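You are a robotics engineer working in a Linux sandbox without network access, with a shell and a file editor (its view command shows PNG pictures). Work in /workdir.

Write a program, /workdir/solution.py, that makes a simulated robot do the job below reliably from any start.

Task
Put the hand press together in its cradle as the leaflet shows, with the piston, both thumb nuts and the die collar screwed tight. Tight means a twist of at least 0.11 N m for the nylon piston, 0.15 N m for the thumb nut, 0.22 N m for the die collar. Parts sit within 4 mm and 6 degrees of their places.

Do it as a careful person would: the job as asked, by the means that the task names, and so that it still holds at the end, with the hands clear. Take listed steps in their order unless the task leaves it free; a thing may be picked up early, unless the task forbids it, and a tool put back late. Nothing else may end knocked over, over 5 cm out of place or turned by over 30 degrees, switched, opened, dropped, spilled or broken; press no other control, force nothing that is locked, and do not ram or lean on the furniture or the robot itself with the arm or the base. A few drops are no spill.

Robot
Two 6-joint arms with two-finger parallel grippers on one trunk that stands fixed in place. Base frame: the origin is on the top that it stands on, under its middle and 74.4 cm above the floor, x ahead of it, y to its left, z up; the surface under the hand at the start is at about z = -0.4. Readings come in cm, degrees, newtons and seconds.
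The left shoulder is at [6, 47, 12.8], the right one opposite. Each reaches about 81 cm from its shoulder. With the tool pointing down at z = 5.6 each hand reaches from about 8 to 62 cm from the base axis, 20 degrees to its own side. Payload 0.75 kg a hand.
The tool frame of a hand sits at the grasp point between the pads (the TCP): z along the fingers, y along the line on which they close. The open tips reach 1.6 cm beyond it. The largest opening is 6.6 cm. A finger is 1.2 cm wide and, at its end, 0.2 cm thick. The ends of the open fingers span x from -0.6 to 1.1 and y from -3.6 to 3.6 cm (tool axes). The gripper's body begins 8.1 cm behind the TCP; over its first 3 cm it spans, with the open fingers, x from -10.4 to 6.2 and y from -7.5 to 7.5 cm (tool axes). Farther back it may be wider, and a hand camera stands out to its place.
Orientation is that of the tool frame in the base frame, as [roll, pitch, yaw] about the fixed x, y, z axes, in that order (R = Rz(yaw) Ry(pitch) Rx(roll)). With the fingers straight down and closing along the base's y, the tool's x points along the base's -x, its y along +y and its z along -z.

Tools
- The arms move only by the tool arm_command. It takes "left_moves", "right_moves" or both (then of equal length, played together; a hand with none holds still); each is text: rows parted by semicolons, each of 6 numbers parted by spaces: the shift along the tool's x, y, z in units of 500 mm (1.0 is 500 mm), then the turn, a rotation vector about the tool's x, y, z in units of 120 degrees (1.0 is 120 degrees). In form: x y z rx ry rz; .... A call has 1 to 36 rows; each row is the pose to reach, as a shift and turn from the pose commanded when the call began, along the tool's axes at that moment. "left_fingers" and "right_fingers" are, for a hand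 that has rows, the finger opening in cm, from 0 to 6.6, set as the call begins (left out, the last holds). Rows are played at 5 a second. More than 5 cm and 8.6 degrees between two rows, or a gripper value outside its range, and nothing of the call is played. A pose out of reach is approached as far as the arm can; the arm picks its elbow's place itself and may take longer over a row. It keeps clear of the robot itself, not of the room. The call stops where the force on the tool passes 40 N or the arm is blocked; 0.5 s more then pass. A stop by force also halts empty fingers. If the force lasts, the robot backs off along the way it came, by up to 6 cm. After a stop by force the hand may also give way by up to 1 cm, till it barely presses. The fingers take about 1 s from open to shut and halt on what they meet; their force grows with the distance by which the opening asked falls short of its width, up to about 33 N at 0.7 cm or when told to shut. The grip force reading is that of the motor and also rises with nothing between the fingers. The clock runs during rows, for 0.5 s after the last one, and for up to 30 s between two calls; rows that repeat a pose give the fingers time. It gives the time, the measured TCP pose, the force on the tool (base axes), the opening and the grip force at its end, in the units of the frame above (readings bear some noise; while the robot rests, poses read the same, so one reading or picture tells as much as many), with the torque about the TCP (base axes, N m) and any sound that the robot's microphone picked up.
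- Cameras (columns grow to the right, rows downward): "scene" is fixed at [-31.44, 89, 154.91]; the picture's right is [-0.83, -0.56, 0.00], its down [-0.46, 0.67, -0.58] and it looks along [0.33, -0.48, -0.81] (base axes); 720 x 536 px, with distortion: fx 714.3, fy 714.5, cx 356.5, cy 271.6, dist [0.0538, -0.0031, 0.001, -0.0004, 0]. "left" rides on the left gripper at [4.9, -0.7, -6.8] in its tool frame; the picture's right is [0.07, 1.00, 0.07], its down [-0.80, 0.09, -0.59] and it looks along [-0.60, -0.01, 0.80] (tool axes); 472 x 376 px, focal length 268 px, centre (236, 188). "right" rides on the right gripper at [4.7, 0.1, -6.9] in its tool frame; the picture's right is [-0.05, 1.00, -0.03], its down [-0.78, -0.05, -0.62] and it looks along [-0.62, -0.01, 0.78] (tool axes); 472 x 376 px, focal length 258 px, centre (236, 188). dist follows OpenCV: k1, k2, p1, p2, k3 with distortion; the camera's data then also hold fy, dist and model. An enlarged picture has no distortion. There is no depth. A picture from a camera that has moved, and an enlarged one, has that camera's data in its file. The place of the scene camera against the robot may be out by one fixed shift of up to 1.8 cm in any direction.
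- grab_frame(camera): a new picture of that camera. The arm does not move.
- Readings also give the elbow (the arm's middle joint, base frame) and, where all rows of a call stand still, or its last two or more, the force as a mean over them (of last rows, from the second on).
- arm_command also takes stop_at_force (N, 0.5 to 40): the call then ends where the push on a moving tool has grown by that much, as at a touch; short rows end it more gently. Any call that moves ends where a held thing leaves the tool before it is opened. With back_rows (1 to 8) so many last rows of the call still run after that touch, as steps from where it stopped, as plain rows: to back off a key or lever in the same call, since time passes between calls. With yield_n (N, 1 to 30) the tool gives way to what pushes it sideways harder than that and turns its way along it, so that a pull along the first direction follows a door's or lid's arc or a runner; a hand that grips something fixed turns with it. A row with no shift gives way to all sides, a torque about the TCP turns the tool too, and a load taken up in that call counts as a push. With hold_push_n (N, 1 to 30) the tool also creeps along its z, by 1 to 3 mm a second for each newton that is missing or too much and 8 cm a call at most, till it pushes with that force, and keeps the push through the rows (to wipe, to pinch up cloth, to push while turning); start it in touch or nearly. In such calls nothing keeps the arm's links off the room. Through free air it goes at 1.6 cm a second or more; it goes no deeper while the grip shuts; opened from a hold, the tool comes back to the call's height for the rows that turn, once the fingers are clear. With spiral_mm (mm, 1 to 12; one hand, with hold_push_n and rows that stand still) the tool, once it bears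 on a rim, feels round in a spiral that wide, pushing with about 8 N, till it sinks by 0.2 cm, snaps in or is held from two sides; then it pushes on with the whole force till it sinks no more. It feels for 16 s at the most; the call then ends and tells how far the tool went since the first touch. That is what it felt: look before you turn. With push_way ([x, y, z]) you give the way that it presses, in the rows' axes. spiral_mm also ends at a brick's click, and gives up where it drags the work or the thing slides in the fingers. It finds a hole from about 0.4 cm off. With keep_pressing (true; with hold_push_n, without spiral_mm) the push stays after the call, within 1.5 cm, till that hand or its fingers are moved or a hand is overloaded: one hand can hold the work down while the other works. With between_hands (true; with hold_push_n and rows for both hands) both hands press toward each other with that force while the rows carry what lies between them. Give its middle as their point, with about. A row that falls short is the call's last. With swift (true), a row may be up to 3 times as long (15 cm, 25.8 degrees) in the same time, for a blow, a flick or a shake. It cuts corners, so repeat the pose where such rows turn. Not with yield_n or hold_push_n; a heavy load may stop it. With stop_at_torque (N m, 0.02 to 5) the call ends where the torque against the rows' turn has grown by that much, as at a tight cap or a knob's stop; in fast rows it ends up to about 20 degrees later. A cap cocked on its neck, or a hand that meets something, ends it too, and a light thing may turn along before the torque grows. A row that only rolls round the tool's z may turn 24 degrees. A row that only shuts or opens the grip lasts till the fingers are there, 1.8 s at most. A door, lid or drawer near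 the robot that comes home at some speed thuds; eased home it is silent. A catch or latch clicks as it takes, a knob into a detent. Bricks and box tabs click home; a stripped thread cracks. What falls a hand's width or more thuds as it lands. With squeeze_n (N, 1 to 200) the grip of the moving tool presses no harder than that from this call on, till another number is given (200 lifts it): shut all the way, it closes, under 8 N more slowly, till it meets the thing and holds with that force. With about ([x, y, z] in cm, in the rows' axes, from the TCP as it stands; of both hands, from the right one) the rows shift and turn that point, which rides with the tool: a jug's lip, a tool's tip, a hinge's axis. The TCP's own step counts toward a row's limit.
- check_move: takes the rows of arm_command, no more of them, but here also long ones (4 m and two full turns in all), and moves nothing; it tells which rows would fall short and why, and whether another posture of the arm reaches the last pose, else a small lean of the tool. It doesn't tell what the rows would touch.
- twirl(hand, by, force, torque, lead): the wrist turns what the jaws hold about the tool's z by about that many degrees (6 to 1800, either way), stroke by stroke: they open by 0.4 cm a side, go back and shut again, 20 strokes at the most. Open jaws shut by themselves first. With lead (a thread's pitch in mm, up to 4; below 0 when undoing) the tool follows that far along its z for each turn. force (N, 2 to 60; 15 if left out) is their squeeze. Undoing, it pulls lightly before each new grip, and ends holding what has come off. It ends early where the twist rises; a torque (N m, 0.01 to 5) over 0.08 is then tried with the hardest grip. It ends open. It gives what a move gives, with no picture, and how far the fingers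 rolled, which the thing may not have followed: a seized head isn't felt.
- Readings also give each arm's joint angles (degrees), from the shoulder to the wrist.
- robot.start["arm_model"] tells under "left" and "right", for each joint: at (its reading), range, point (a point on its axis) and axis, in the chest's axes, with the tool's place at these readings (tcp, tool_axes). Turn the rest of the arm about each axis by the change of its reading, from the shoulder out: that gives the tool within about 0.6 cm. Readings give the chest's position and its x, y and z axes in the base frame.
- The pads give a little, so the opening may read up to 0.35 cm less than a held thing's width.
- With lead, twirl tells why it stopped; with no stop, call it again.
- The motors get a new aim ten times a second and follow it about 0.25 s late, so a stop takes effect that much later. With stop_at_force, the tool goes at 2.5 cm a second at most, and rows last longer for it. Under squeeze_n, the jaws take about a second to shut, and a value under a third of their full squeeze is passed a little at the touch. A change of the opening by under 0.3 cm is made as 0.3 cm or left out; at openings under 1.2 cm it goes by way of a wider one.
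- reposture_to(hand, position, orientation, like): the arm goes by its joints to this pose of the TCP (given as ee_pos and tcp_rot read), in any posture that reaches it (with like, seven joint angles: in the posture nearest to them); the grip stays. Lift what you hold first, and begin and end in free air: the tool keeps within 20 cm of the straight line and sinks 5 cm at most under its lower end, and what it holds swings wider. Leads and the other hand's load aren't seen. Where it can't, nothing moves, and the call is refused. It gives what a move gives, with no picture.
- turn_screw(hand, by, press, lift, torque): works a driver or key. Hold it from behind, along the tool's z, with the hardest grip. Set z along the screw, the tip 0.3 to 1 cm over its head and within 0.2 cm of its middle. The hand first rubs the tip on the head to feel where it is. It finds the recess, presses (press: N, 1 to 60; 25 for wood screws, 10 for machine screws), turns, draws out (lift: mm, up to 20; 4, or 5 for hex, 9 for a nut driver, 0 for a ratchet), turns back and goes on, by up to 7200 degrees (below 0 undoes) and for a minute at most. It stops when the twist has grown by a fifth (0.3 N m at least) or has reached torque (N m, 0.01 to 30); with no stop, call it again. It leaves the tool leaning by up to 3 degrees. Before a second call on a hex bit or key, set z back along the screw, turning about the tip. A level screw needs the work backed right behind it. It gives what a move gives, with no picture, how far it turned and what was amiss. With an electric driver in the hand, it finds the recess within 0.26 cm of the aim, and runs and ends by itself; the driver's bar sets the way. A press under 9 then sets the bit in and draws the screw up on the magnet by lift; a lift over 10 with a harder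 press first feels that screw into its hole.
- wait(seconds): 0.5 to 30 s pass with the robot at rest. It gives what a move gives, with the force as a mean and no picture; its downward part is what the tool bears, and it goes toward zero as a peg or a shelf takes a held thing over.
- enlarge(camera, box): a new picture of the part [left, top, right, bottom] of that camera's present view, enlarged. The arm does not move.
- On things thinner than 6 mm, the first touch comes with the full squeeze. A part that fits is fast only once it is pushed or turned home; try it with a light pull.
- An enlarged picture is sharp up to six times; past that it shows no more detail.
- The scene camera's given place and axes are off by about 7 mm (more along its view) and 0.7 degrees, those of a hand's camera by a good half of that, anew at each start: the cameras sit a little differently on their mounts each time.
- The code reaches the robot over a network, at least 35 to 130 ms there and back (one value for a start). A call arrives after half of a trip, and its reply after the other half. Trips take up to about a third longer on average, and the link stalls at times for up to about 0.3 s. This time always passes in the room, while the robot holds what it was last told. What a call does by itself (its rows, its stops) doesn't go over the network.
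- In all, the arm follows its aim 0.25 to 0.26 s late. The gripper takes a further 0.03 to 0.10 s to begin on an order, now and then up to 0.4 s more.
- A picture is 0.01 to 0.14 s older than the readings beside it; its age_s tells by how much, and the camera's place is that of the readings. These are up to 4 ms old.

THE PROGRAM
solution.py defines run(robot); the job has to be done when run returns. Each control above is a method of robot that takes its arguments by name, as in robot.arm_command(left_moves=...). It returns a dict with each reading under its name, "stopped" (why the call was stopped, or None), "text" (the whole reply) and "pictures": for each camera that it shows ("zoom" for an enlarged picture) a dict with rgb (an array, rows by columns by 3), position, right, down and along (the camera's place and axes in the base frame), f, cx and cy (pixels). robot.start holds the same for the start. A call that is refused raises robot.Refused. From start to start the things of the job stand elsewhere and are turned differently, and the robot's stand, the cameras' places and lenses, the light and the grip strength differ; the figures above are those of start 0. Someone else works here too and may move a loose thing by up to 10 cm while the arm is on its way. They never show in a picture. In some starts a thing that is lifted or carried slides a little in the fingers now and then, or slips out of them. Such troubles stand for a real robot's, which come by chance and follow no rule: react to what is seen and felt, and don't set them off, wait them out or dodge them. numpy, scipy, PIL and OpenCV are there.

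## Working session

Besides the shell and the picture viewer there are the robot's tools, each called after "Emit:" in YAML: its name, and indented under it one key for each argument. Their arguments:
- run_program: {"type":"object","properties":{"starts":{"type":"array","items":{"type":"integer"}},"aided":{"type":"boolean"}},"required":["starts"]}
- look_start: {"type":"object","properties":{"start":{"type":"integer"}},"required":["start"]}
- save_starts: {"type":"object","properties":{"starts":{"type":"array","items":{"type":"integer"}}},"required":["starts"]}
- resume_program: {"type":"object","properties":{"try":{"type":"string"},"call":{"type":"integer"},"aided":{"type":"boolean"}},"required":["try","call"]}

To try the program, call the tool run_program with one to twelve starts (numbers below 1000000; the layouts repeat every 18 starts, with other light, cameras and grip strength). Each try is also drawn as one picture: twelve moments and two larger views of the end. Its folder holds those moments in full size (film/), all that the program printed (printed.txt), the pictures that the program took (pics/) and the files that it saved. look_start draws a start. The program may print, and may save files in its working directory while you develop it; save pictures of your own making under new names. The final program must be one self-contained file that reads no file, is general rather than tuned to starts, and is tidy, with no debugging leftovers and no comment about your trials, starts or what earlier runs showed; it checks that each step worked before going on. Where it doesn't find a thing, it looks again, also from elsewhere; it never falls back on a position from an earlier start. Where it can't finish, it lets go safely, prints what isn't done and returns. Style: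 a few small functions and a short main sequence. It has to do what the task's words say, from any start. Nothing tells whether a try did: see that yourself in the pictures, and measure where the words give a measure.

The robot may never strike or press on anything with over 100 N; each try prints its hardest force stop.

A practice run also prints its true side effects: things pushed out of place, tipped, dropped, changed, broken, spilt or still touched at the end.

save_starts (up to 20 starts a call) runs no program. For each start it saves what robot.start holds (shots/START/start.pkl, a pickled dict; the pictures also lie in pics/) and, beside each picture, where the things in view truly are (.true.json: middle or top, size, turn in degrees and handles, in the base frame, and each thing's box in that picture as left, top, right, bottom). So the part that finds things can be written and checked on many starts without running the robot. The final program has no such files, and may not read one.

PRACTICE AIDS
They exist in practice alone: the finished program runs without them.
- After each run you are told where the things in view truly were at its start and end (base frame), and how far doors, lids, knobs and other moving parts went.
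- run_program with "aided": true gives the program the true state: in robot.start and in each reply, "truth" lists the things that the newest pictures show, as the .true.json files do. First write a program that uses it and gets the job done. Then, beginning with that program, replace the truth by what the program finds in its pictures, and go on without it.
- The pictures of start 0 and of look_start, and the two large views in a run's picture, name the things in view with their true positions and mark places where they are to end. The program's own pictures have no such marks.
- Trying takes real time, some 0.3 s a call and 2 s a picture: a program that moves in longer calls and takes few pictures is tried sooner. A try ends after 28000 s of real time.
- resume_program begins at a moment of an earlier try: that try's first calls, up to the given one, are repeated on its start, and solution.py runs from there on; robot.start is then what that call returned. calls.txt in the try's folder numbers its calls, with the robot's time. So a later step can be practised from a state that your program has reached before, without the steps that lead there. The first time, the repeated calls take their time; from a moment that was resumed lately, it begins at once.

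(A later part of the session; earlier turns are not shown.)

```bash
cd /workdir; wc -l src/*
```

```text
  101 src/10_geometry.py
  117 src/20_shapes.py
  222 src/30_arm.py
   93 src/40_calibration.py
  105 src/50_fitting.py
  116 src/55_search.py
   99 src/60_moving.py
  164 src/65_looking.py
  116 src/70_planning.py
  249 src/75_handling.py
  157 src/80_assembly.py
 1539 total
```

```bash
cd /workdir; cat src/10* src/20* src/30*
```

```text
"""Puts the hand press together in its cradle.

Lengths are in cm and angles in degrees; a pose is a 4 x 4 matrix in the base frame.
The arms first calibrate themselves on pictures of the bench. Every part is then found,
and measured again in the hand, by fitting its edges to the hand cameras' pictures.
"""
import itertools

import cv2
import numpy as np
from numpy.linalg import inv, norm
from scipy.ndimage import map_coordinates
from scipy.optimize import least_squares
from scipy.spatial import ConvexHull
from scipy.spatial.transform import Rotation

UP = np.array([0.0, 0.0, 1.0])
DOWN = np.diag([-1.0, 1.0, -1.0])


class Trouble(Exception):
    """A step did not work out."""


# ---------------------------------------------------------------- geometry

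def pose(place=(0, 0, 0), turn=np.eye(3)):
    T = np.eye(4)
    T[:3, :3], T[:3, 3] = turn, place
    return T


def rot(vector):
    return cv2.Rodrigues(np.radians(np.asarray(vector, float)))[0]


def rx(angle):
    return rot([angle, 0, 0])


def ry(angle):
    return rot([0, angle, 0])


def rz(angle):
    return rot([0, 0, angle])


def rotvec(T):
    return Rotation.from_matrix(T[:3, :3]).as_rotvec(degrees=True)


def unit(v):
    return np.asarray(v, float) / (norm(v, axis=-1, keepdims=True) + 1e-12)


def apply(T, points):
    return np.asarray(points, float) @ T[:3, :3].T + T[:3, 3]


def moved(T, shift=(0, 0, 0), turn=(0, 0, 0), about=None):
    """The pose turned about a point (its own origin by default) and shifted, in base axes."""
    about = T[:3, 3] if about is None else about
    R = rot(turn)
    return pose(about + shift - R @ about, R) @ T


def raised(T, height):
    return moved(T, UP * height)


def line(A, B, pace):
    """Poses from A to B, at most pace apart."""
    shift, turn = B[:3, 3] - A[:3, 3], rotvec(B @ inv(A))
    count = int(np.clip(np.ceil(max(norm(shift) / pace, norm(turn) / 6)), 1, 35))
    return [moved(A, shift * k, turn * k) for k in np.linspace(0, 1, count + 1)]


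def gap(A, B, lever=6):
    """How far two poses are apart, with their turn counted at the end of a lever."""
    return max(norm(A[:3, 3] - B[:3, 3]), lever * np.radians(norm(rotvec(A @ inv(B)))))


def heading(v):
    return np.degrees(np.arctan2(v[1], v[0]))


def wrapped(angle, period=360):
    return (angle + period / 2) % period - period / 2


def tilt(T):
    return np.degrees(np.arccos(np.clip(T[2, 2], -1, 1)))


def swing(a, b):
    """The rotation vector that takes direction a to direction b."""
    axis = np.cross(a, b)
    return unit(axis) * np.degrees(np.arctan2(norm(axis), a @ b))


# ---------------------------------------------------------------- shapes

def circle(r, z, x=0.0, y=0.0):
    a = np.linspace(0, 2 * np.pi, 28 if r > 0.6 else 12, endpoint=False)
    return np.c_[x + r * np.cos(a), y + r * np.sin(a), np.full(len(a), z)]


def rod(r, low, high, x=0.0, y=0.0):
    return np.vstack([circle(r, low, x, y), circle(r, high, x, y)])


def pin(r, low, high, chamfer, x=0.0):
    return np.vstack([rod(r, low, high - 2 * chamfer, x), circle(r - chamfer, high, x)])


def slab(half_outline, low, high):
    return np.array([(x, s * y, z) for x, y in half_outline for s in (1, -1) for z in (low, high)])


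def pair(piece, mirror=(-1, 1, 1)):
    return [piece, piece * mirror]


class Shape:
    """Convex pieces and the rims of their holes (points, piece, facing), with edge samples."""

    def __init__(self, pieces, rims=(), spacing=0.25):
        self.pieces, self.corners = pieces, np.vstack(pieces)
        self.middle, self.half = (self.corners.max(0) + self.corners.min(0)) / 2, np.ptp(self.corners, axis=0) / 2
        self.planes, edges = [], []
        for k, points in enumerate(pieces):
            hull = ConvexHull(points)
            normals = hull.equations[:, :3]
            self.planes.append(np.unique(hull.equations.round(5), axis=0))
            for f, (corners, others) in enumerate(zip(hull.simplices, hull.neighbors)):
                edges += [np.r_[points[corners[c - 1]], points[corners[c - 2]], normals[f], normals[g], k, 0]
                          for c, g in enumerate(others) if g > f and normals[f] @ normals[g] < 0.9999]
        for points, k, facing in rims:
            edges += [np.r_[a, b, UP * facing, UP * facing, k, 1]
                      for a, b in zip(points, np.roll(points, 1, axis=0))]
        edges = np.array(edges)
        length = norm(edges[:, 3:6] - edges[:, :3], axis=1)
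        count = np.maximum(1, np.round(length / spacing)).astype(int)
        share = np.concatenate([(np.arange(n) + 0.5) / n for n in count])[:, None]
        start, end, self.side_a, self.side_b, flags = np.hsplit(np.repeat(edges, count, axis=0), [3, 6, 9, 12])
        self.points = start + share * (end - start)
        self.along = unit(end - start)
        self.length = np.repeat(length / count, count)
        self.piece = flags[:, 0]
        self.sharp = ((self.side_a * self.side_b).sum(1) < 0.85) | (flags[:, 1] > 0)

    def hides(self, eye, points, own=-1, margin=0.01):
        hidden = np.zeros(len(points), bool)
        for k, planes in enumerate(self.planes):
            a = planes[:, :3] @ eye + planes[:, 3] - margin
            b = points @ planes[:, :3].T + planes[:, 3] - margin
            t = a / (a - b + 1e-12)
            enter = np.where(a > 0, np.where(b > 0, 2, t), 0).max(1)
            leave = np.where((a <= 0) & (b > 0), t, 1).min(1)
            hidden |= (enter < leave) & (own != k)
        return hidden

    def visible(self, eye):
        """Indices of the samples that show as edges from this point."""
        sight = unit(eye - self.points)
        a, b = (self.side_a * sight).sum(1), (self.side_b * sight).sum(1)
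        k = np.flatnonzero((a * b < 0) | (self.sharp & (a > 0.05) & (b > 0.05)))
        return k[~self.hides(eye, self.points[k], self.piece[k])]

    def distance(self, points):
        return np.min([(points @ p[:, :3].T + p[:, 3]).max(-1) for p in self.planes], axis=0)


BAR = 1.24
BAR_PIECES = [slab([(-7.06, 1.27), (-1.98, 3.2), (1.98, 3.2), (7.06, 1.27)], 0, BAR),
              *pair(slab([(7.06, 1.27), (8.49, 1.05)], 0, BAR)),
              *pair(slab([(8.49, 1.05), (13.39, 1.05), (13.68, 0.76)], 0, BAR))]
POST = np.array([(x, y, z) for x in (10.95, 13.02)
                 for y, z in ((1.17, 2.74), (2.49, 2.74), (2.49, 9.08), (1.44, 9.08), (1.17, 8.35))])
END_STOP = np.vstack([slab([(13.82, 1.89), (14.96, 1.89)], 2.74, 5.15),
                      slab([(14.08, 1.89), (14.96, 1.89)], 5.15, 5.87)])
STUD_X = 4.9
SHAPES = {
    "cradle": Shape([slab([(-15.6, 5.2), (15.6, 5.2)], 0, 0.42), slab([(-15.08, 4.22), (15.08, 4.22)], 0.42, 2.74),
                     *pair(POST), *pair(POST * (1, -1, 1)), *pair(END_STOP),
                     *pair(slab([(10.95, 1.17), (13.02, 1.17)], 2.74, 4.16))], spacing=0.5),
    "pale bar": Shape(BAR_PIECES + [rod(0.32, BAR, 2.5)], spacing=0.35),
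    "dark bar": Shape(BAR_PIECES, [(circle(r, BAR, x), 0, 1) for r, x in ((1.53, 0), (0.35, STUD_X), (0.35, -STUD_X))],
                      spacing=0.35),
    "piston": Shape([rod(1.62, 0, 1.28), pin(1.08, 1.28, 6.6, 0.16)], [(circle(0.38, 0), 0, -1)]),
    "barrel": Shape([slab([(-5.93, 0.75), (-1.12, 2.07), (1.12, 2.07), (5.93, 0.75)], 0, 0.3),
                     pin(1.46, 0.3, 6.22, 0.1), *pair(pin(0.29, 0.3, 2.72, 0.11, STUD_X))],
                    [(circle(1.16, 6.22), 1, 1), (circle(1.16, 0), 0, -1)]),
    "nut": Shape([rod(0.7, 0, 0.45), rod(1.07, 0.45, 1.49)], [(circle(0.31, 1.49), 1, 1), (circle(0.31, 0), 0, -1)]),
    "die": Shape([rod(1.05, 0, 0.49), rod(1.42, 0.49, 0.87), rod(1.02, 0.87, 1.4)]),
    "collar": Shape([rod(1.92, 0, 1.58)], [(circle(1.1, 1.58), 0, 1), (circle(1.47, 0), 0, -1)]),
    "board": Shape([slab([(-11.35, 9.95), (11.35, 9.95)], 0, 0.78), rod(0.8, 0.78, 2.3, -1.8, 5), rod(0.27, 0.78, 2.3, 8.1, 5)],
                   spacing=0.5),
    "rack": Shape([slab([(-18.5, 14), (18.5, 14)], 0, 1.4)], spacing=9),
    "robot": Shape([rod(5.5, 0, 3), rod(3, 3, 60), *pair(rod(6, 0, 20, 6, 47), (1, -1, 1)),
                    *pair(slab([(-9, 9), (14.5, 9)], 0, 1) + (0, 47, 0), (1, -1, 1))], spacing=9),
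    "leaflet": Shape([np.array([(x, y, z) for x in (-21, 21) for y, z in ((-9.65, 0), (5.5, 0), (5.5, 26.5))])], spacing=1),
}
TINTS = {"barrel": (0.25, 0.25, -0.5), "collar": (0.5, 0.5, -1), "nut": (0.5, 0.5, -1), "piston": (-1.5, 0, 1.7),
         "pale bar": (0.1, 0.1, 0.1), "dark bar": (-0.4, -0.4, 0)}
LEVEL = ("cradle", "board", "leaflet")
ROUND = ("piston", "nut", "die", "collar")
FAINT = ("piston", "die", "cradle")
FINGER = Shape([np.array([(x, y, 1.58) for x in (-0.17, 0.85) for y in (0, 0.2)]
                         + [(-1.55, 0, -6), (2.65, 0, -6), (-2.9, 2.1, -4.7), (2.9, 2.1, -4.7)])], spacing=0.4)
PALM = np.vstack([np.mgrid[x0:x1:4j, -y:y:(2 + int(y)) * 1j, z0:z1:3j].reshape(3, -1).T for x0, x1, y, z0, z1 in (
    (-2.2, 2.2, 7.5, -9.6, -6.8), (-4, 2.5, 3.3, -22, -9.6), (4.2, 6.2, 1, -9, -6.9), (-11.5, -6, 3.6, -14.3, -9.5))])
FINGER_OUTLINE = np.vstack([np.linspace((-0.2, 0, 1.45), (-0.98, 0, -3), 8),
                            np.linspace((-0.05, 0, 1.58), (0.75, 0, 1.58), 6),
                            np.linspace((0.89, 0.25, 1.3), (1.63, 0.98, -1.6), 8)])


# ---------------------------------------------------------------- arms and cameras

JOINTS = [0, 1, 3, 4, 5, 6]
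WIDE = 6.6


def camera_pose(picture):
    axes = np.c_[picture["right"], picture["down"], picture["along"]]
    return pose(picture["position"], Rotation.from_matrix(axes).as_matrix())


def rows_for(steps):
    return "; ".join(" ".join(f"{v:.6f}" for v in np.r_[T[:3, 3] / 50, rotvec(T) / 120]) for T in steps)


def finger_poses(tool, opening):
    return [tool @ pose((0, side * opening / 2, 0), np.diag([1, side, 1])) for side in (1, -1)]


def hand_points(opening):
    return np.vstack([PALM] + [apply(T, FINGER.points[::2]) for T in finger_poses(np.eye(4), opening)])


class View:
    """A hand camera's picture with the true poses of the camera and the tool."""

    def __init__(self, arm, picture, rgb):
        self.arm, self.joints, self.opening, self.rgb = arm, arm.joints, arm.opening, rgb
        self.read = camera_pose(picture) @ inv(arm.given_mount)
        f = picture["f"]
        self.lens = np.array([[f, 0, picture["cx"] - 0.5], [0, f, picture["cy"] - 0.5], [0, 0, 1]])
        self.locate()

    def locate(self):
        self.tool = self.arm.correction(self.joints) @ self.read
        self.camera = self.tool @ self.arm.mount
        self.eye = self.camera[:3, 3]
        self.matrix = self.lens @ inv(self.camera)[:3]

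    def project(self, points):
        p = points @ self.matrix[:, :3].T + self.matrix[:, 3]
        return p[..., :2] / np.maximum(p[..., 2:], 0.5)

    def shows(self, points):
        """Which points lie in the picture and not behind a finger."""
        u = self.project(points)
        shown = (u > 3).all(1) & (u < np.array(self.rgb.shape[1::-1]) - 4).all(1)
        for T in finger_poses(self.tool, self.opening):
            shown &= ~FINGER.hides(apply(inv(T), self.eye), apply(inv(T), points), margin=0.08)
        return shown

    def flattened(self, image, corner, cell, size):
        """The image laid on a level grid that begins at corner, and where it is valid."""
        H = self.matrix @ np.array([[cell, 0, corner[0]], [0, cell, corner[1]], [0, 0, corner[2]], [0, 0, 1]])
        clear = np.ones(self.rgb.shape[:2], np.uint8)
        for T in finger_poses(self.tool, self.opening):
            outline = cv2.convexHull(self.project(apply(T, FINGER.points)).astype(np.int32))
            cv2.fillConvexPoly(clear, outline, 0)
            cv2.polylines(clear, [outline], True, 0, 16)
        flat, valid = (cv2.warpPerspective(a, H, size, flags=cv2.INTER_LINEAR | cv2.WARP_INVERSE_MAP)
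                       for a in (image, clear))
        ahead = H[2, 0] * np.arange(size[0]) + H[2, 1] * np.arange(size[1])[:, None] + H[2, 2] > 1
        return flat, (valid > 0) & ahead


class Arm:
    """One arm. Its joints and its camera are not quite where they read; `errors` holds by how much.

    `load` is the thing in its hand and `held` is that thing's pose as seen from the tool.
    """

    def __init__(self, robot, side):
        self.robot, self.side = robot, side
        self.sign = 1 if side == "left" else -1
        model, chest = robot.start["arm_model"][side], np.array(robot.start["chest position"])
        self.rest, self.limits = np.array(model["at"])[JOINTS], np.array(model["range"])[JOINTS]
        self.axes, self.pivots = unit(np.array(model["axis"])[JOINTS]), np.array(model["point"])[JOINTS] + chest
        self.rest_tool = pose(model["tcp"] + chest, Rotation.from_matrix(np.transpose(model["tool_axes"])).as_matrix())
        self.wrist_point = apply(inv(self.rest_tool), self.pivots[4])
        self.span = norm(self.pivots[2] - self.pivots[1]) + norm(self.pivots[4] - self.pivots[2])
        self.errors, self.load, self.held = np.zeros(12), None, None
        self.take(robot.start)
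        picture = robot.start["pictures"][side]
        self.given_mount = inv(self.read) @ camera_pose(picture)
        self.focal, self.frame = picture["f"], np.array(picture["rgb"].shape[1::-1])

    def take(self, reply):
        angles = Rotation.from_euler("xyz", reply[self.side + "_tcp_rot"], degrees=True)
        self.read = pose(reply[self.side + "_ee_pos"], angles.as_matrix())
        self.joints = np.array(reply[self.side + "_joint angles"])[JOINTS]
        self.opening, self.wrist = reply[self.side + "_opening"], -self.sign * self.joints[5]
        self.push = reply[self.side + "_ft_force"][2]
        self.twist = -self.read[:3, 2] @ reply[self.side + "_torque"]

    @property
    def tool(self):
        return self.correction(self.joints) @ self.read

    @property
    def mount(self):
        return pose(self.errors[6:9], rot(self.errors[9:])) @ self.given_mount

    def bearing(self, point):
        return heading(point - self.pivots[0])

    def chain(self, joints):
        T, axes, pivots = np.eye(4), [], []
        for axis, pivot, angle in zip(self.axes, self.pivots, joints - self.rest):
            axes.append(T[:3, :3] @ axis)
            pivots.append(apply(T, pivot))
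            T = T @ moved(np.eye(4), turn=axis * angle, about=pivot)
        return T @ self.rest_tool, np.array(axes), np.array(pivots)

    def correction(self, joints):
        """From the tool pose that is read to the true one."""
        return self.chain(joints + self.errors[:6])[0] @ inv(self.chain(joints)[0])

    def stretch(self, target):
        """The share of its length to which the arm is stretched at a tool pose."""
        return norm(apply(target, self.wrist_point) - self.pivots[1]) / self.span

    def solve(self, target, spare=8):
        """Joint readings for a true tool pose, or None if it is out of reach."""
        if self.stretch(target) > 1:
            return None
        bearing = self.bearing(target[:3, 3])
        joints = np.array([-self.sign * bearing, 0, 90, 0, 90, self.sign * wrapped(heading(-target[:3, 0]) - bearing)])
        for _ in range(25):
            T, axes, pivots = self.chain(joints)
            miss = np.r_[target[:3, 3] - T[:3, 3], 0.3 * rotvec(target @ inv(T))]
            if norm(miss) < 0.003:
                joints -= self.errors[:6]
                inside = (joints > self.limits[:, 0] + spare) & (joints < self.limits[:, 1] - spare)
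                return joints if inside.all() and joints[4] > 15 else None
            J = np.r_[np.radians(np.cross(axes, T[:3, 3] - pivots)).T, 0.3 * axes.T]
            step = np.linalg.solve(J.T @ J + 1e-4 * np.eye(6), J.T @ miss)
            joints += step * min(1, 25 / abs(step).max())
        return None

    def allows(self, target):
        """Whether the tool can be at this pose without coming too near the arm's own foot or the trunk."""
        points = apply(target, hand_points(WIDE))
        if norm(points - self.pivots[0] * (1, 1, 0), axis=1).min() > 18 and norm(points[:, :2], axis=1).min() > 8:
            return True
        step = inv(self.read) @ self.reading_for(raised(target, -0.5))
        return "no clear posture" not in self.robot.check_move(**{self.side + "_moves": rows_for([step])})["text"]

    def play(self, steps, opening=None, **options):
        """One arm command; the steps are poses as seen from the tool. Tells whether a rising twist ended it."""
        if opening is not None:
            options[self.side + "_fingers"] = float(np.clip(opening, 0, WIDE))
        reply = self.robot.arm_command(**{self.side + "_moves": rows_for(steps)}, **options)
        self.take(reply)
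        if self.load:
            self.load.pose = self.tool @ self.held
        if reply["stopped"] and "torque grew" not in reply["stopped"]:
            raise Trouble(f"the {self.side} arm was stopped: {reply['stopped']}")
        return bool(reply["stopped"])

    def reading_for(self, target):
        joints = self.solve(target, spare=0)
        return inv(self.correction(self.joints if joints is None else joints)) @ target

    def follow(self, poses, opening=None):
        """Along true tool poses, taking the first one for where the tool is."""
        first, *rest = map(self.reading_for, poses)
        self.play([inv(first) @ T for T in rest + rest[-1:]], opening)

    def move(self, target, opening=None, pace=2.0):
        self.follow(line(self.tool, target, pace), opening)

    def nudge(self, target):
        """Half of the way to a pose, and again while it is far off. The soft joints would jump past a full step."""
        for tolerance in (0.1, 0.25, 0.25, 0.25, 0.3, 0.3):
            miss, turn = (target - self.tool)[:3, 3], rotvec(target @ inv(self.tool))
            if max(norm(miss * (1, 1, 0.7)), norm(turn) / 10) > tolerance:
                self.move(moved(self.tool, miss / 2, turn / 2), pace=0.3)

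    def settle(self, target, tolerance):
        """The soft joints stop short, so the rest of the way is asked for again."""
        for _ in range(5):
            if gap(self.tool, target) > tolerance:
                self.move(target, pace=0.8)

    def roll(self, angle, pace=20, **options):
        count = int(abs(angle) / pace) + 1
        return self.play([pose(turn=rz(angle * min(1, k / count))) for k in range(1, count + 3)], **options)

    def route(self, start, end):
        """The tool poses on the way between two sets of joint readings."""
        count = int(2 + max(abs(end - start)[:3].max() / 3, (abs(end - start)[3:].sum() + abs(end - start)[0]) / 7))
        return [self.chain(start + k * (end - start))[0] for k in np.linspace(0, 1, count)]

    def travel(self, joints, opening=None):
        """Through free air to these joint readings."""
        poses = self.route(self.joints, joints)
        for k in range(0, len(poses) - 1, 24):
            steps = [inv(poses[k]) @ T for T in poses[k + 1:k + 25]]
            self.play(steps + steps[-1:], opening)

    def grip(self, opening, squeeze=200):
        self.play([np.eye(4)] * 4, opening, squeeze_n=squeeze)

    def picture(self, box):
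        return self.robot.enlarge(camera=self.side, box=[float(b) for b in box])["pictures"]["zoom"]

    def wide_view(self):
        """The whole field of view at twice the sharpness."""
        w, h = self.frame // 2
        tiles = [[self.picture((i * w, j * h, i * w + w, j * h + h)) for i in (0, 1)] for j in (0, 1)]
        return View(self, tiles[0][0], np.vstack([np.hstack([t["rgb"] for t in row]) for row in tiles]))

    def view_of(self, thing):
        if thing.radius > 10:
            return self.wide_view()
        p = apply(inv(self.tool @ self.mount), thing.middle)
        half = self.frame / 2 * np.clip(self.focal * (0.8 * thing.radius + 1) / max(p[2], 1) / (self.frame[1] / 2), 1 / 6, 1)
        middle = np.clip(self.frame / 2 + self.focal * p[:2] / max(p[2], 1), half, self.frame - half)
        picture = self.picture(np.r_[middle - half, middle + half])
        return View(self, picture, picture["rgb"])
```

```bash
cd /workdir; cat src/40* src/50* src/55* src/60*
```

```text
# ---------------------------------------------------------------- calibration

def log_image(rgb, blur):
    return cv2.GaussianBlur(np.log(rgb.astype(np.float32) + 12), (0, 0), blur)


def bench_marks(view, cell=0.06, size=800):
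    """Specks on the bench: their rough places, their rays in the camera, their descriptors."""
    middle = view.eye[:2] + 8 * unit(view.camera[:2, 2])
    corner = np.r_[middle - cell * size / 2, 0]
    flat, valid = view.flattened(log_image(view.rgb, 0.8).mean(2), corner, cell, (size, size))
    detail = np.clip(128 + 600 * (flat - cv2.GaussianBlur(flat, (0, 0), 12)), 0, 255).astype(np.uint8)
    mask = cv2.erode(valid.astype(np.uint8), np.ones((15, 15)))
    keys, descriptors = cv2.SIFT_create(contrastThreshold=0.02).detectAndCompute(detail, mask)
    best = np.argsort([-key.response for key in keys])[:1200]
    places = corner + cell * np.array([(*keys[k].pt, 0) for k in best]).reshape(-1, 3)
    return places, unit(apply(inv(view.camera), places)), descriptors[best] if len(best) else None


def shared_marks(views):
    """Rows of (view, other view, ray, other ray) for specks that two pictures share."""
    marks, rows = [bench_marks(view) for view in views], []
    for i, j in itertools.combinations(range(len(views)), 2):
        (place_i, ray_i, look_i), (place_j, ray_j, look_j) = marks[i], marks[j]
        if norm(views[i].eye - views[j].eye) > 36 or min(len(place_i), len(place_j)) < 20:
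            continue
        found = [(a.queryIdx, a.trainIdx) for a, b in cv2.BFMatcher().knnMatch(look_i, look_j, k=2)
                 if a.distance < 0.75 * b.distance and norm(place_i[a.queryIdx] - place_j[a.trainIdx]) < 10]
        if len(found) < 12:
            continue
        a, b = np.transpose(found)
        good = cv2.findHomography(place_i[a, :2], place_j[b, :2], cv2.RANSAC, 0.15)[1].ravel() > 0
        if good.sum() >= 12:
            rows += [np.r_[i, j, ray_i[u], ray_j[v]] for u, v in zip(a[good][:60], b[good][:60])]
    return np.array(rows)


def finger_outline(views):
    """The signed distance in pixels from the outline of the open fingers, which all these pictures share."""
    grey = np.percentile([cv2.cvtColor(view.rgb, cv2.COLOR_RGB2GRAY) for view in views], 65, axis=0)
    grey = cv2.GaussianBlur(grey.astype(np.float32), (0, 0), 1)
    near = np.ones((25, 25))
    dark, light = cv2.erode(grey, near), cv2.dilate(grey, near)
    finger = np.where(light - dark > 25, grey < (dark + light) / 2, grey < 70).astype(np.uint8)
    outside, inside = (cv2.distanceTransform(m, cv2.DIST_L2, cv2.DIST_MASK_PRECISE) for m in (1 - finger, finger))
    return cv2.GaussianBlur(np.where(finger, 0.5 - inside, outside - 0.5), (0, 0), 1)


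def finger_misses(view, outline):
    points = np.vstack([apply(T, FINGER_OUTLINE) for T in finger_poses(view.tool, view.opening)])
    return map_coordinates(outline, view.project(points).T[::-1], order=1, mode="nearest")


def tamed(misses, tolerance):
    return np.sign(misses) * tolerance * np.sqrt(np.log1p((misses / tolerance) ** 2))


def calibrate(arms, views):
    """Sets the arms' errors so that the pictures agree on the bench top, and returns its height."""
    rows = shared_marks(views)
    if len(rows) < 500:
        raise Trouble("the bench shows too few marks to calibrate the arms")
    i, j = rows[:, :2].T.astype(int)
    own = [[view for view in views if view.arm is arm] for arm in arms]
    outlines = [finger_outline(v) for v in own]
    usual = np.r_[np.tile([1, 1, 1, 3, 3, 3, 0.5, 0.5, 0.5, 0.4, 0.4, 0.3], len(arms)), 1]

    def misses(x, tolerance):
        for arm, errors in zip(arms, x[:-1].reshape(-1, 12)):
            arm.errors = errors
        for view in views:
            view.locate()
        cameras = np.array([view.camera for view in views])
        spots, ranges = [], 0
        for k, rays in ((i, rows[:, 2:5]), (j, rows[:, 5:8])):
            rays = np.einsum("nab,nb->na", cameras[k, :3, :3], rays)
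            reach = (x[-1] - cameras[k, 2, 3]) / rays[:, 2]
            spots.append(cameras[k, :2, 3] + reach[:, None] * rays[:, :2])
            ranges = ranges - reach / rays[:, 2]
        across = unit(np.cross(cameras[j, :3, 3] - cameras[i, :3, 3], rays)[:, :2])
        gap = (spots[1] - spots[0]) * 1000 / ranges[:, None]
        off = np.r_[(gap * across).sum(1), (gap * across[:, ::-1] * (1, -1)).sum(1)]
        fingers = np.concatenate([finger_misses(v[0], outline) for v, outline in zip(own, outlines)])
        return np.r_[tamed(off, tolerance), 3 * tamed(fingers, 2 * tolerance), 3 * x / usual]

    x = np.zeros(len(usual))
    for tolerance in (20, 3, 0.8):
        x = least_squares(misses, x, args=(tolerance,), max_nfev=15).x
    if np.median(abs(misses(x, 0.8))) > 1:
        raise Trouble("the arms' calibration does not settle")
    return x[-1]


# ---------------------------------------------------------------- fitting shapes to pictures

STEPS = np.arange(-12, 13)


class Thing:
    """A shape at a pose.

    `match` tells how well its edges showed in the last fit, from 0 to 1; `misses` lists where it was looked for in vain.
    """

    def __init__(self, name, T, size, match=0.0):
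        self.name, self.shape, self.pose, self.size, self.match = name, SHAPES[name], T, size, match
        self.radius, self.misses = norm(self.shape.half) * size, []

    def at(self, T):
        return Thing(self.name, T, self.size, self.match)

    def outer(self, points):
        return apply(self.pose, np.asarray(points) * self.size)

    def inner(self, points):
        return apply(inv(self.pose), points) / self.size

    @property
    def middle(self):
        return self.outer(self.shape.middle)

    @property
    def bottom(self):
        return self.outer(self.shape.corners)[:, 2].min()

    def doubts(self, seen):
        """Whether a fit is too poor to be this thing. Each time that it is missed, less is asked."""
        return seen.match < max(0.3, (0.35 if self.name in FAINT else 0.46) - 0.04 * len(self.misses))

    def edges(self, view, others):
        """The edge samples that the view shows: their places, directions and lengths."""
        k = self.shape.visible(self.inner(view.eye))
        k = k[view.shows(self.outer(self.shape.points[k]))]
        for other in others:
            k = k[~other.shape.hides(other.inner(view.eye), other.inner(self.outer(self.shape.points[k])), margin=-0.03)]
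        return self.outer(self.shape.points[k]), self.shape.along[k] @ self.pose[:3, :3].T, self.shape.length[k]


def edge_peaks(view, points, along, reach):
    """Searches the picture across each edge. In search steps: the shift per cm, the peaks, their strength."""
    u = view.project(points)
    tangent = unit(view.project(points + 0.01 * along) - u)
    normal = tangent[:, ::-1] * (1, -1)
    depth = points @ view.matrix[2, :3] + view.matrix[2, 3]
    step = max(0.7, reach * view.lens[0, 0] / np.median(depth) / 10)
    low, high = np.maximum(u.min(0) - 16 * step, 0).astype(int), (u.max(0) + 16 * step).astype(int)
    image = log_image(view.rgb[low[1]:high[1], low[0]:high[0]], max(0.7, 0.6 * step))
    lines = (u - low)[:, None] + step * STEPS[:, None] * normal[:, None]
    profile = sum(cv2.remap(image, (lines + step * k * tangent[:, None]).astype(np.float32), None, cv2.INTER_LINEAR,
                            borderMode=cv2.BORDER_REPLICATE) for k in (-1.5, 0, 1.5)) / 3
    slope = norm(profile[:, 2:] - profile[:, :-2], axis=2)
    before, here, after = slope[:, :-2], slope[:, 1:-1], slope[:, 2:]
    peaks = STEPS[2:-2] + np.clip((after - before) / (4 * here - 2 * before - 2 * after + 1e-6), -0.5, 0.5)
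    strength = np.where((here >= before) & (here > after), here ** 2 / (here ** 2 + 0.1 ** 2), 0)
    shift = normal @ view.matrix[:2, :3] - (normal * u).sum(1)[:, None] * view.matrix[2, :3]
    return shift / (depth[:, None] * step), peaks, strength


def fit(thing, views, slack, reaches, others=(), frame=None):
    """The thing moved onto the pictures' edges.

    slack says how far it may plausibly shift, turn and grow, along and about the axes of frame.
    """
    frame = pose(thing.middle) if frame is None else frame
    axes, x, stiffness = frame[:3, :3], np.zeros(7), 1 / np.square(slack)
    now = thing.at(thing.pose)
    for reach in reaches:
        rows, centre = [], frame[:3, 3] + axes @ x[:3]
        for view in views:
            points, along, length = now.edges(view, others)
            if len(points) > 8:
                shift, peaks, strength = edge_peaks(view, points, along, reach)
                J = np.c_[shift @ axes, np.radians(np.cross(points - centre, shift)) @ axes,
                          (shift * (points - now.pose[:3, 3])).sum(1)]
                rows.append((J, peaks, strength, length))
        if not rows:
            return Thing(thing.name, thing.pose, thing.size)
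        J, peaks, strength, length = map(np.concatenate, zip(*rows))
        change = np.zeros(7)
        for spread in (5, 4, 3, 2.5, 2, 1.5, 1.5):
            pull = strength * np.exp(-0.5 * ((peaks - (J @ change)[:, None]) / spread) ** 2)
            total = pull.sum(1) + 1e-9
            weighted = J.T * (length * total / (total + 0.3) / spread)
            change = np.linalg.solve(weighted @ J + np.diag(stiffness),
                                     weighted @ ((pull * peaks).sum(1) / total) - stiffness * x)
        x += change
        now = Thing(thing.name, moved(now.pose, axes @ change[:3], axes @ change[3:6], centre),
                    now.size * (1 + change[6]), np.average(pull.max(1), weights=length))
    return now


def improved(best, poses, gain, views, slack, reaches, **options):
    """The best fit so far, unless the thing fits better by this gain from one of these poses."""
    guesses = sorted((fit(best.at(T), views, slack, reaches[:3], **options) for T in poses), key=lambda g: -g.match)
    other = max((fit(guess, views, slack, reaches, **options) for guess in guesses[:3]), key=lambda g: g.match)
    return other if other.match > max(best.match + gain, 0.48) else best


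# ---------------------------------------------------------------- searching the bench

class Map:
    """What several views agree on, height by height: level edges, as doubled-angle vectors, and colour."""

    def __init__(self, views, low, high, cell):
        self.views, self.low, self.cell = views, np.array(low, float), cell
        self.size = tuple(int(n) for n in np.subtract(high, low) / cell)
        self.x, self.y = np.meshgrid(*(self.low[k] + cell * np.arange(self.size[k]) for k in (0, 1)))
        self.places = np.c_[self.x.ravel(), self.y.ravel(), np.zeros(self.x.size)]
        self.images = [cv2.convertScaleAbs(log_image(view.rgb, 8 * cell), alpha=80, beta=-196) for view in views]
        self.levels = {}

    def level(self, height):
        z = 4 * self.cell * round(height / (4 * self.cell))
        if z not in self.levels:
            edges, colours, weights = 0, 0, 0.02
            for view, image in zip(self.views, self.images):
                flat, valid = view.flattened(image, np.r_[self.low, z], self.cell, self.size)
                flat = flat / np.float32(80)
                slope = ((cv2.Sobel(flat, -1, 1, 0) + 1j * cv2.Sobel(flat, -1, 0, 1)) ** 2).sum(2)
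                slant = np.hypot(self.x - view.eye[0], self.y - view.eye[1]) / (view.eye[2] - z)
                weight = (cv2.erode(valid.astype(np.uint8), np.ones((3, 3))) / (1 + slant ** 2) ** 2).astype(np.float32)
                edges = edges + weight * slope / (abs(slope) + 0.1)
                colours, weights = colours + weight[..., None] * flat, weights + weight
            self.levels[z] = edges / weights, colours / weights[..., None]
        return self.levels[z]

    def outline_fit(self, thing, cells, free):
        """How well the outline of the thing, seen from above, fits when it is shifted to these cells."""
        k = thing.shape.visible(thing.inner(thing.middle + 60 * UP))
        k = k[thing.outer(thing.shape.points[k])[:, 2] < 8][::1 + len(k) // 120]
        points, along = thing.outer(thing.shape.points[k]), thing.shape.along[k] @ thing.pose[:3, :3].T
        vectors = (-(along[:, 0] - 1j * along[:, 1]) ** 2 * thing.shape.length[k]).astype(np.complex64)
        offsets = np.round(points[:, :2] / self.cell).astype(int) @ (1, self.size[0])
        return sum(vector * self.level(z)[0].take(cells + offset, mode="clip") * free.take(cells + offset, mode="clip")
                   for vector, offset, z in zip(vectors, offsets, points[:, 2])).real / abs(vectors).sum()

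    def colour_fit(self, thing, free):
        """How much each cell stands out from its surroundings: in the thing's colour, or else as a spot."""
        colour = self.level(thing.middle[2])[1]
        colour = (colour - cv2.medianBlur((80 * colour).astype(np.uint8), 45) / 80) * free[..., None]
        if thing.name != "die":
            return cv2.GaussianBlur(colour @ TINTS.get(thing.name, (0, 0, 0)), (0, 0), 5).ravel()
        contrast = cv2.GaussianBlur(norm(colour, axis=2), (0, 0), 5)
        beside = [np.roll(contrast, step, (0, 1)) + np.roll(contrast, -step, (0, 1))
                  for step in (18 * circle(1, 0)[:14, :2]).astype(int)]
        return (2 * contrast - np.max(beside, axis=0)).ravel()

    def candidates(self, guesses, known):
        """Places for a thing, the likeliest first, each with its likeliest guesses and a score."""
        taken = np.zeros(self.size[::-1], np.uint8)
        for outline in (other.outer(piece)[:, :2] for other in known for piece in other.shape.pieces):
            cv2.fillConvexPoly(taken, cv2.convexHull(((outline - self.low) / self.cell).astype(np.int32)), 1)
        free = cv2.dilate(taken, np.ones((5, 5))) == 0
        colour = self.colour_fit(guesses[0], free) - taken.ravel()
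        cells = np.flatnonzero(colour >= np.sort(colour)[-30000:][0])
        colour, places = np.minimum(colour[cells], 0.3), self.places[cells]
        scores = np.array([self.outline_fit(guess, cells, free) + colour for guess in guesses], np.float32)
        peaks = scores.max(0)
        while peaks.max() > -1:
            best = peaks.argmax()
            distance = norm(places - places[best], axis=1) / self.cell
            local, spots = scores[:, distance < 4], places[distance < 4]
            yield [guesses[k].at(moved(guesses[k].pose, spots[local[k].argmax()]))
                   for k in np.argsort(-local.max(1))[:100]], (colour[best] + local.max()) / 2
            peaks[distance < 10] = -1


def resting(name, size, turn, height):
    """The thing turned like this over the origin, with its lowest point at this height."""
    shape = SHAPES[name]
    place = -turn @ shape.middle * size
    place[2] = height - size * (shape.corners @ turn[2]).min()
    return Thing(name, pose(place, turn), size)


def guesses_for(name, size, floors):
    """The ways in which a thing may be lying at these heights."""
    def spun(step, tilts=(0,), span=360):
        return [rz(a) @ ry(t) for t in tilts for a in range(0, span, step)]

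    turns = {
        "cradle": spun(3, span=180), "pale bar": spun(3, span=180), "dark bar": spun(3, span=180),
        "leaflet": [rz(a) for a in range(-140, -40, 2)],
        "board": [rz(a) for a in range(-160, -20, 3)],
        "barrel": spun(6, span=180) + [turn @ rx(t) for turn in spun(10) for t in (12, 96)],
        "piston": spun(360) + spun(10, (90, 96, 104)),
        "die": spun(360) + spun(30, (20, 38, 55, 90)),
    }.get(name, spun(360, (0, 180)) + spun(30, (20, 38, 90)))
    sizes = [size] if size else [0.92, 0.96, 1.0, 1.04, 1.08]
    return [resting(name, s, turn, floor) for s in sizes for turn in turns for floor in floors]


def nearest_views(views, thing, count):
    share = np.array([view.shows(thing.outer(thing.shape.points[::5])).mean() for view in views])
    distance = np.array([norm(view.eye - thing.middle) for view in views])
    return [views[k] for k in np.argsort(-share / distance)[:count] if share[k] > 0.2]


def search(name, size, floors, chart, known, misses=()):
    """The best match on the map for a thing, away from the known ones and preferably not where it was missed before."""
    slack = ([1, 1, 0.2, 0.3, 0.3, 3] if name in LEVEL else [0.7, 0.7, 0.5, 12, 12, 10]) + [0.001 if size else 0.05]
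    reaches = chart.cell * np.array([3, 2.5, 2, 1.3, 1, 0.7])
    places, found = list(itertools.islice(chart.candidates(guesses_for(name, size, floors), known), 30)), []
    for count, chosen in [(3, slice(1))] if name in LEVEL else [(3, slice(5)), (30, slice(5)), (6, slice(5, None))]:
        for guesses, score in places[:count]:
            views = nearest_views(chart.views, guesses[0], 5)
            for thing in (fit(guess, views, slack, reaches) for guess in guesses[chosen]):
                doubts = max(0, 3 - len(views)) + sum(norm(thing.middle - miss) < 1 for miss in misses)
                found.append((thing, score, 0.15 * doubts))
        if max(thing.match - doubt for thing, _, doubt in found) > 0.55:
            break
    return max(found, key=lambda f: f[0].match + f[1] - f[2] + 0.04 * f[0].pose[2, 2])[0]


# ---------------------------------------------------------------- moving about

class Bench:
    """The two arms, the height of the bench top and what stands on it. `press` lists what is put together so far."""

    def __init__(self, robot):
        self.arms = [Arm(robot, "right"), Arm(robot, "left")]
        self.active = None
        self.table = 0.0
        self.fixtures, self.parts, self.press = [], [], []
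        self.grips_tried = []

    @property
    def cradle(self):
        return self.press[0]

    def nearest_arms(self, thing):
        return sorted(self.arms, key=lambda arm: norm(thing.middle - arm.pivots[0]))

    def on_press(self, thing):
        return thing in self.press or (abs(self.cradle.inner(thing.middle) - 10 * UP) < (7, 2, 5.8)).all()

    def distances(self, points, ignored=None):
        """How far each point is from the nearest thing, up to 6 cm. Tall things get a wider berth above their foot."""
        least = np.full(len(points), 6.0)
        for thing in self.fixtures + self.parts:
            inner = thing.inner(points)
            near = (abs(inner - thing.shape.middle) < thing.shape.half + 6).all(1)
            if thing is not ignored and near.any():
                berth = np.clip(inner[near, 2] / 4, 0.3, 1.5) if thing.shape.half[2] > 10 else 0
                least[near] = np.minimum(least[near], thing.shape.distance(inner[near]) * thing.size - berth)
        return least

    def room(self, arm, *poses):
        """The least clearance of the hand and its load at these tool poses."""
        body = hand_points(WIDE)
        if arm.load:
            body = np.vstack([hand_points(arm.opening), apply(arm.held, arm.load.shape.points[::4] * arm.load.size)])
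        points = np.vstack([apply(T, body) for T in poses])
        return min(self.distances(points, arm.load).min(), points[:, 2].min() - self.table)


def withdraw(bench, arm):
    """Straight up, till the hand and its load are clear."""
    for _ in range(3):
        poses = [raised(arm.tool, height) for height in range(13)]
        if bench.room(arm, poses[0]) > 1.5:
            return
        room = [min(bench.room(arm, T), 2) if arm.solve(T, spare=3) is not None else -9 for T in poses]
        arm.move(poses[np.argmax(np.round(room, 1))], pace=0.8)


def lifted(arm, T, height, aside):
    """The pose at this height or above, drawn toward the middle of the arm's range till it is in reach."""
    inward = unit(np.r_[(28, 25 * arm.sign) - T[:2, 3], 0])
    poses = (moved(T, UP * max(0, height - T[2, 3]) + pull * inward) for pull in range(aside, 25, 2))
    return next((U for U in poses if arm.solve(U, spare=4) is not None), None)


def crossing(bench, arm, target):
    """The two ends of the lowest clear way from above the tool to above the target, if there is one."""
    need, ways = min(2.5, bench.room(arm, arm.tool, target) - 0.3), []
    for aside, height in itertools.product((0, 6, 12), (0, 9, 13, 17, 21, 25, 30)):
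        A, B = (lifted(arm, T, height, aside) for T in (arm.tool, target))
        if A is not None and B is not None:
            across = arm.route(*(arm.solve(T, spare=0) + arm.errors[:6] for T in (A, B)))
            ways.append((bench.room(arm, *line(arm.tool, A, 2), *across, *line(B, target, 2)), A, B))
            if ways[-1][0] >= need:
                return A, B
    room, A, B = max(ways, key=lambda way: way[0], default=(-9, None, None))
    return (A, B) if room >= need - 1 else None


def park(bench, arm):
    go(bench, arm, pose((24, 44 * arm.sign, 26), DOWN))
    bench.active = None


def go(bench, arm, target):
    """Through free air to a tool pose, once the other arm is out of the way. An empty hand opens wide."""
    if bench.active not in (None, arm):
        park(bench, bench.active)
    bench.active = arm
    withdraw(bench, arm)
    way = crossing(bench, arm, target)
    if not way:
        raise Trouble(f"the {arm.side} arm has no clear way")
    A, B = way
    if gap(arm.tool, A) > 0.5:
        arm.move(A)
    joints = arm.solve(B, spare=0)
    if abs(joints - arm.joints)[:5].max() < 3 and arm.opening > WIDE - 0.3:
        arm.roll(-arm.sign * joints[5] - arm.wrist)
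    else:
        arm.travel(joints, None if arm.load else WIDE)
    if gap(arm.tool, target) > 1:
        arm.move(target)
```

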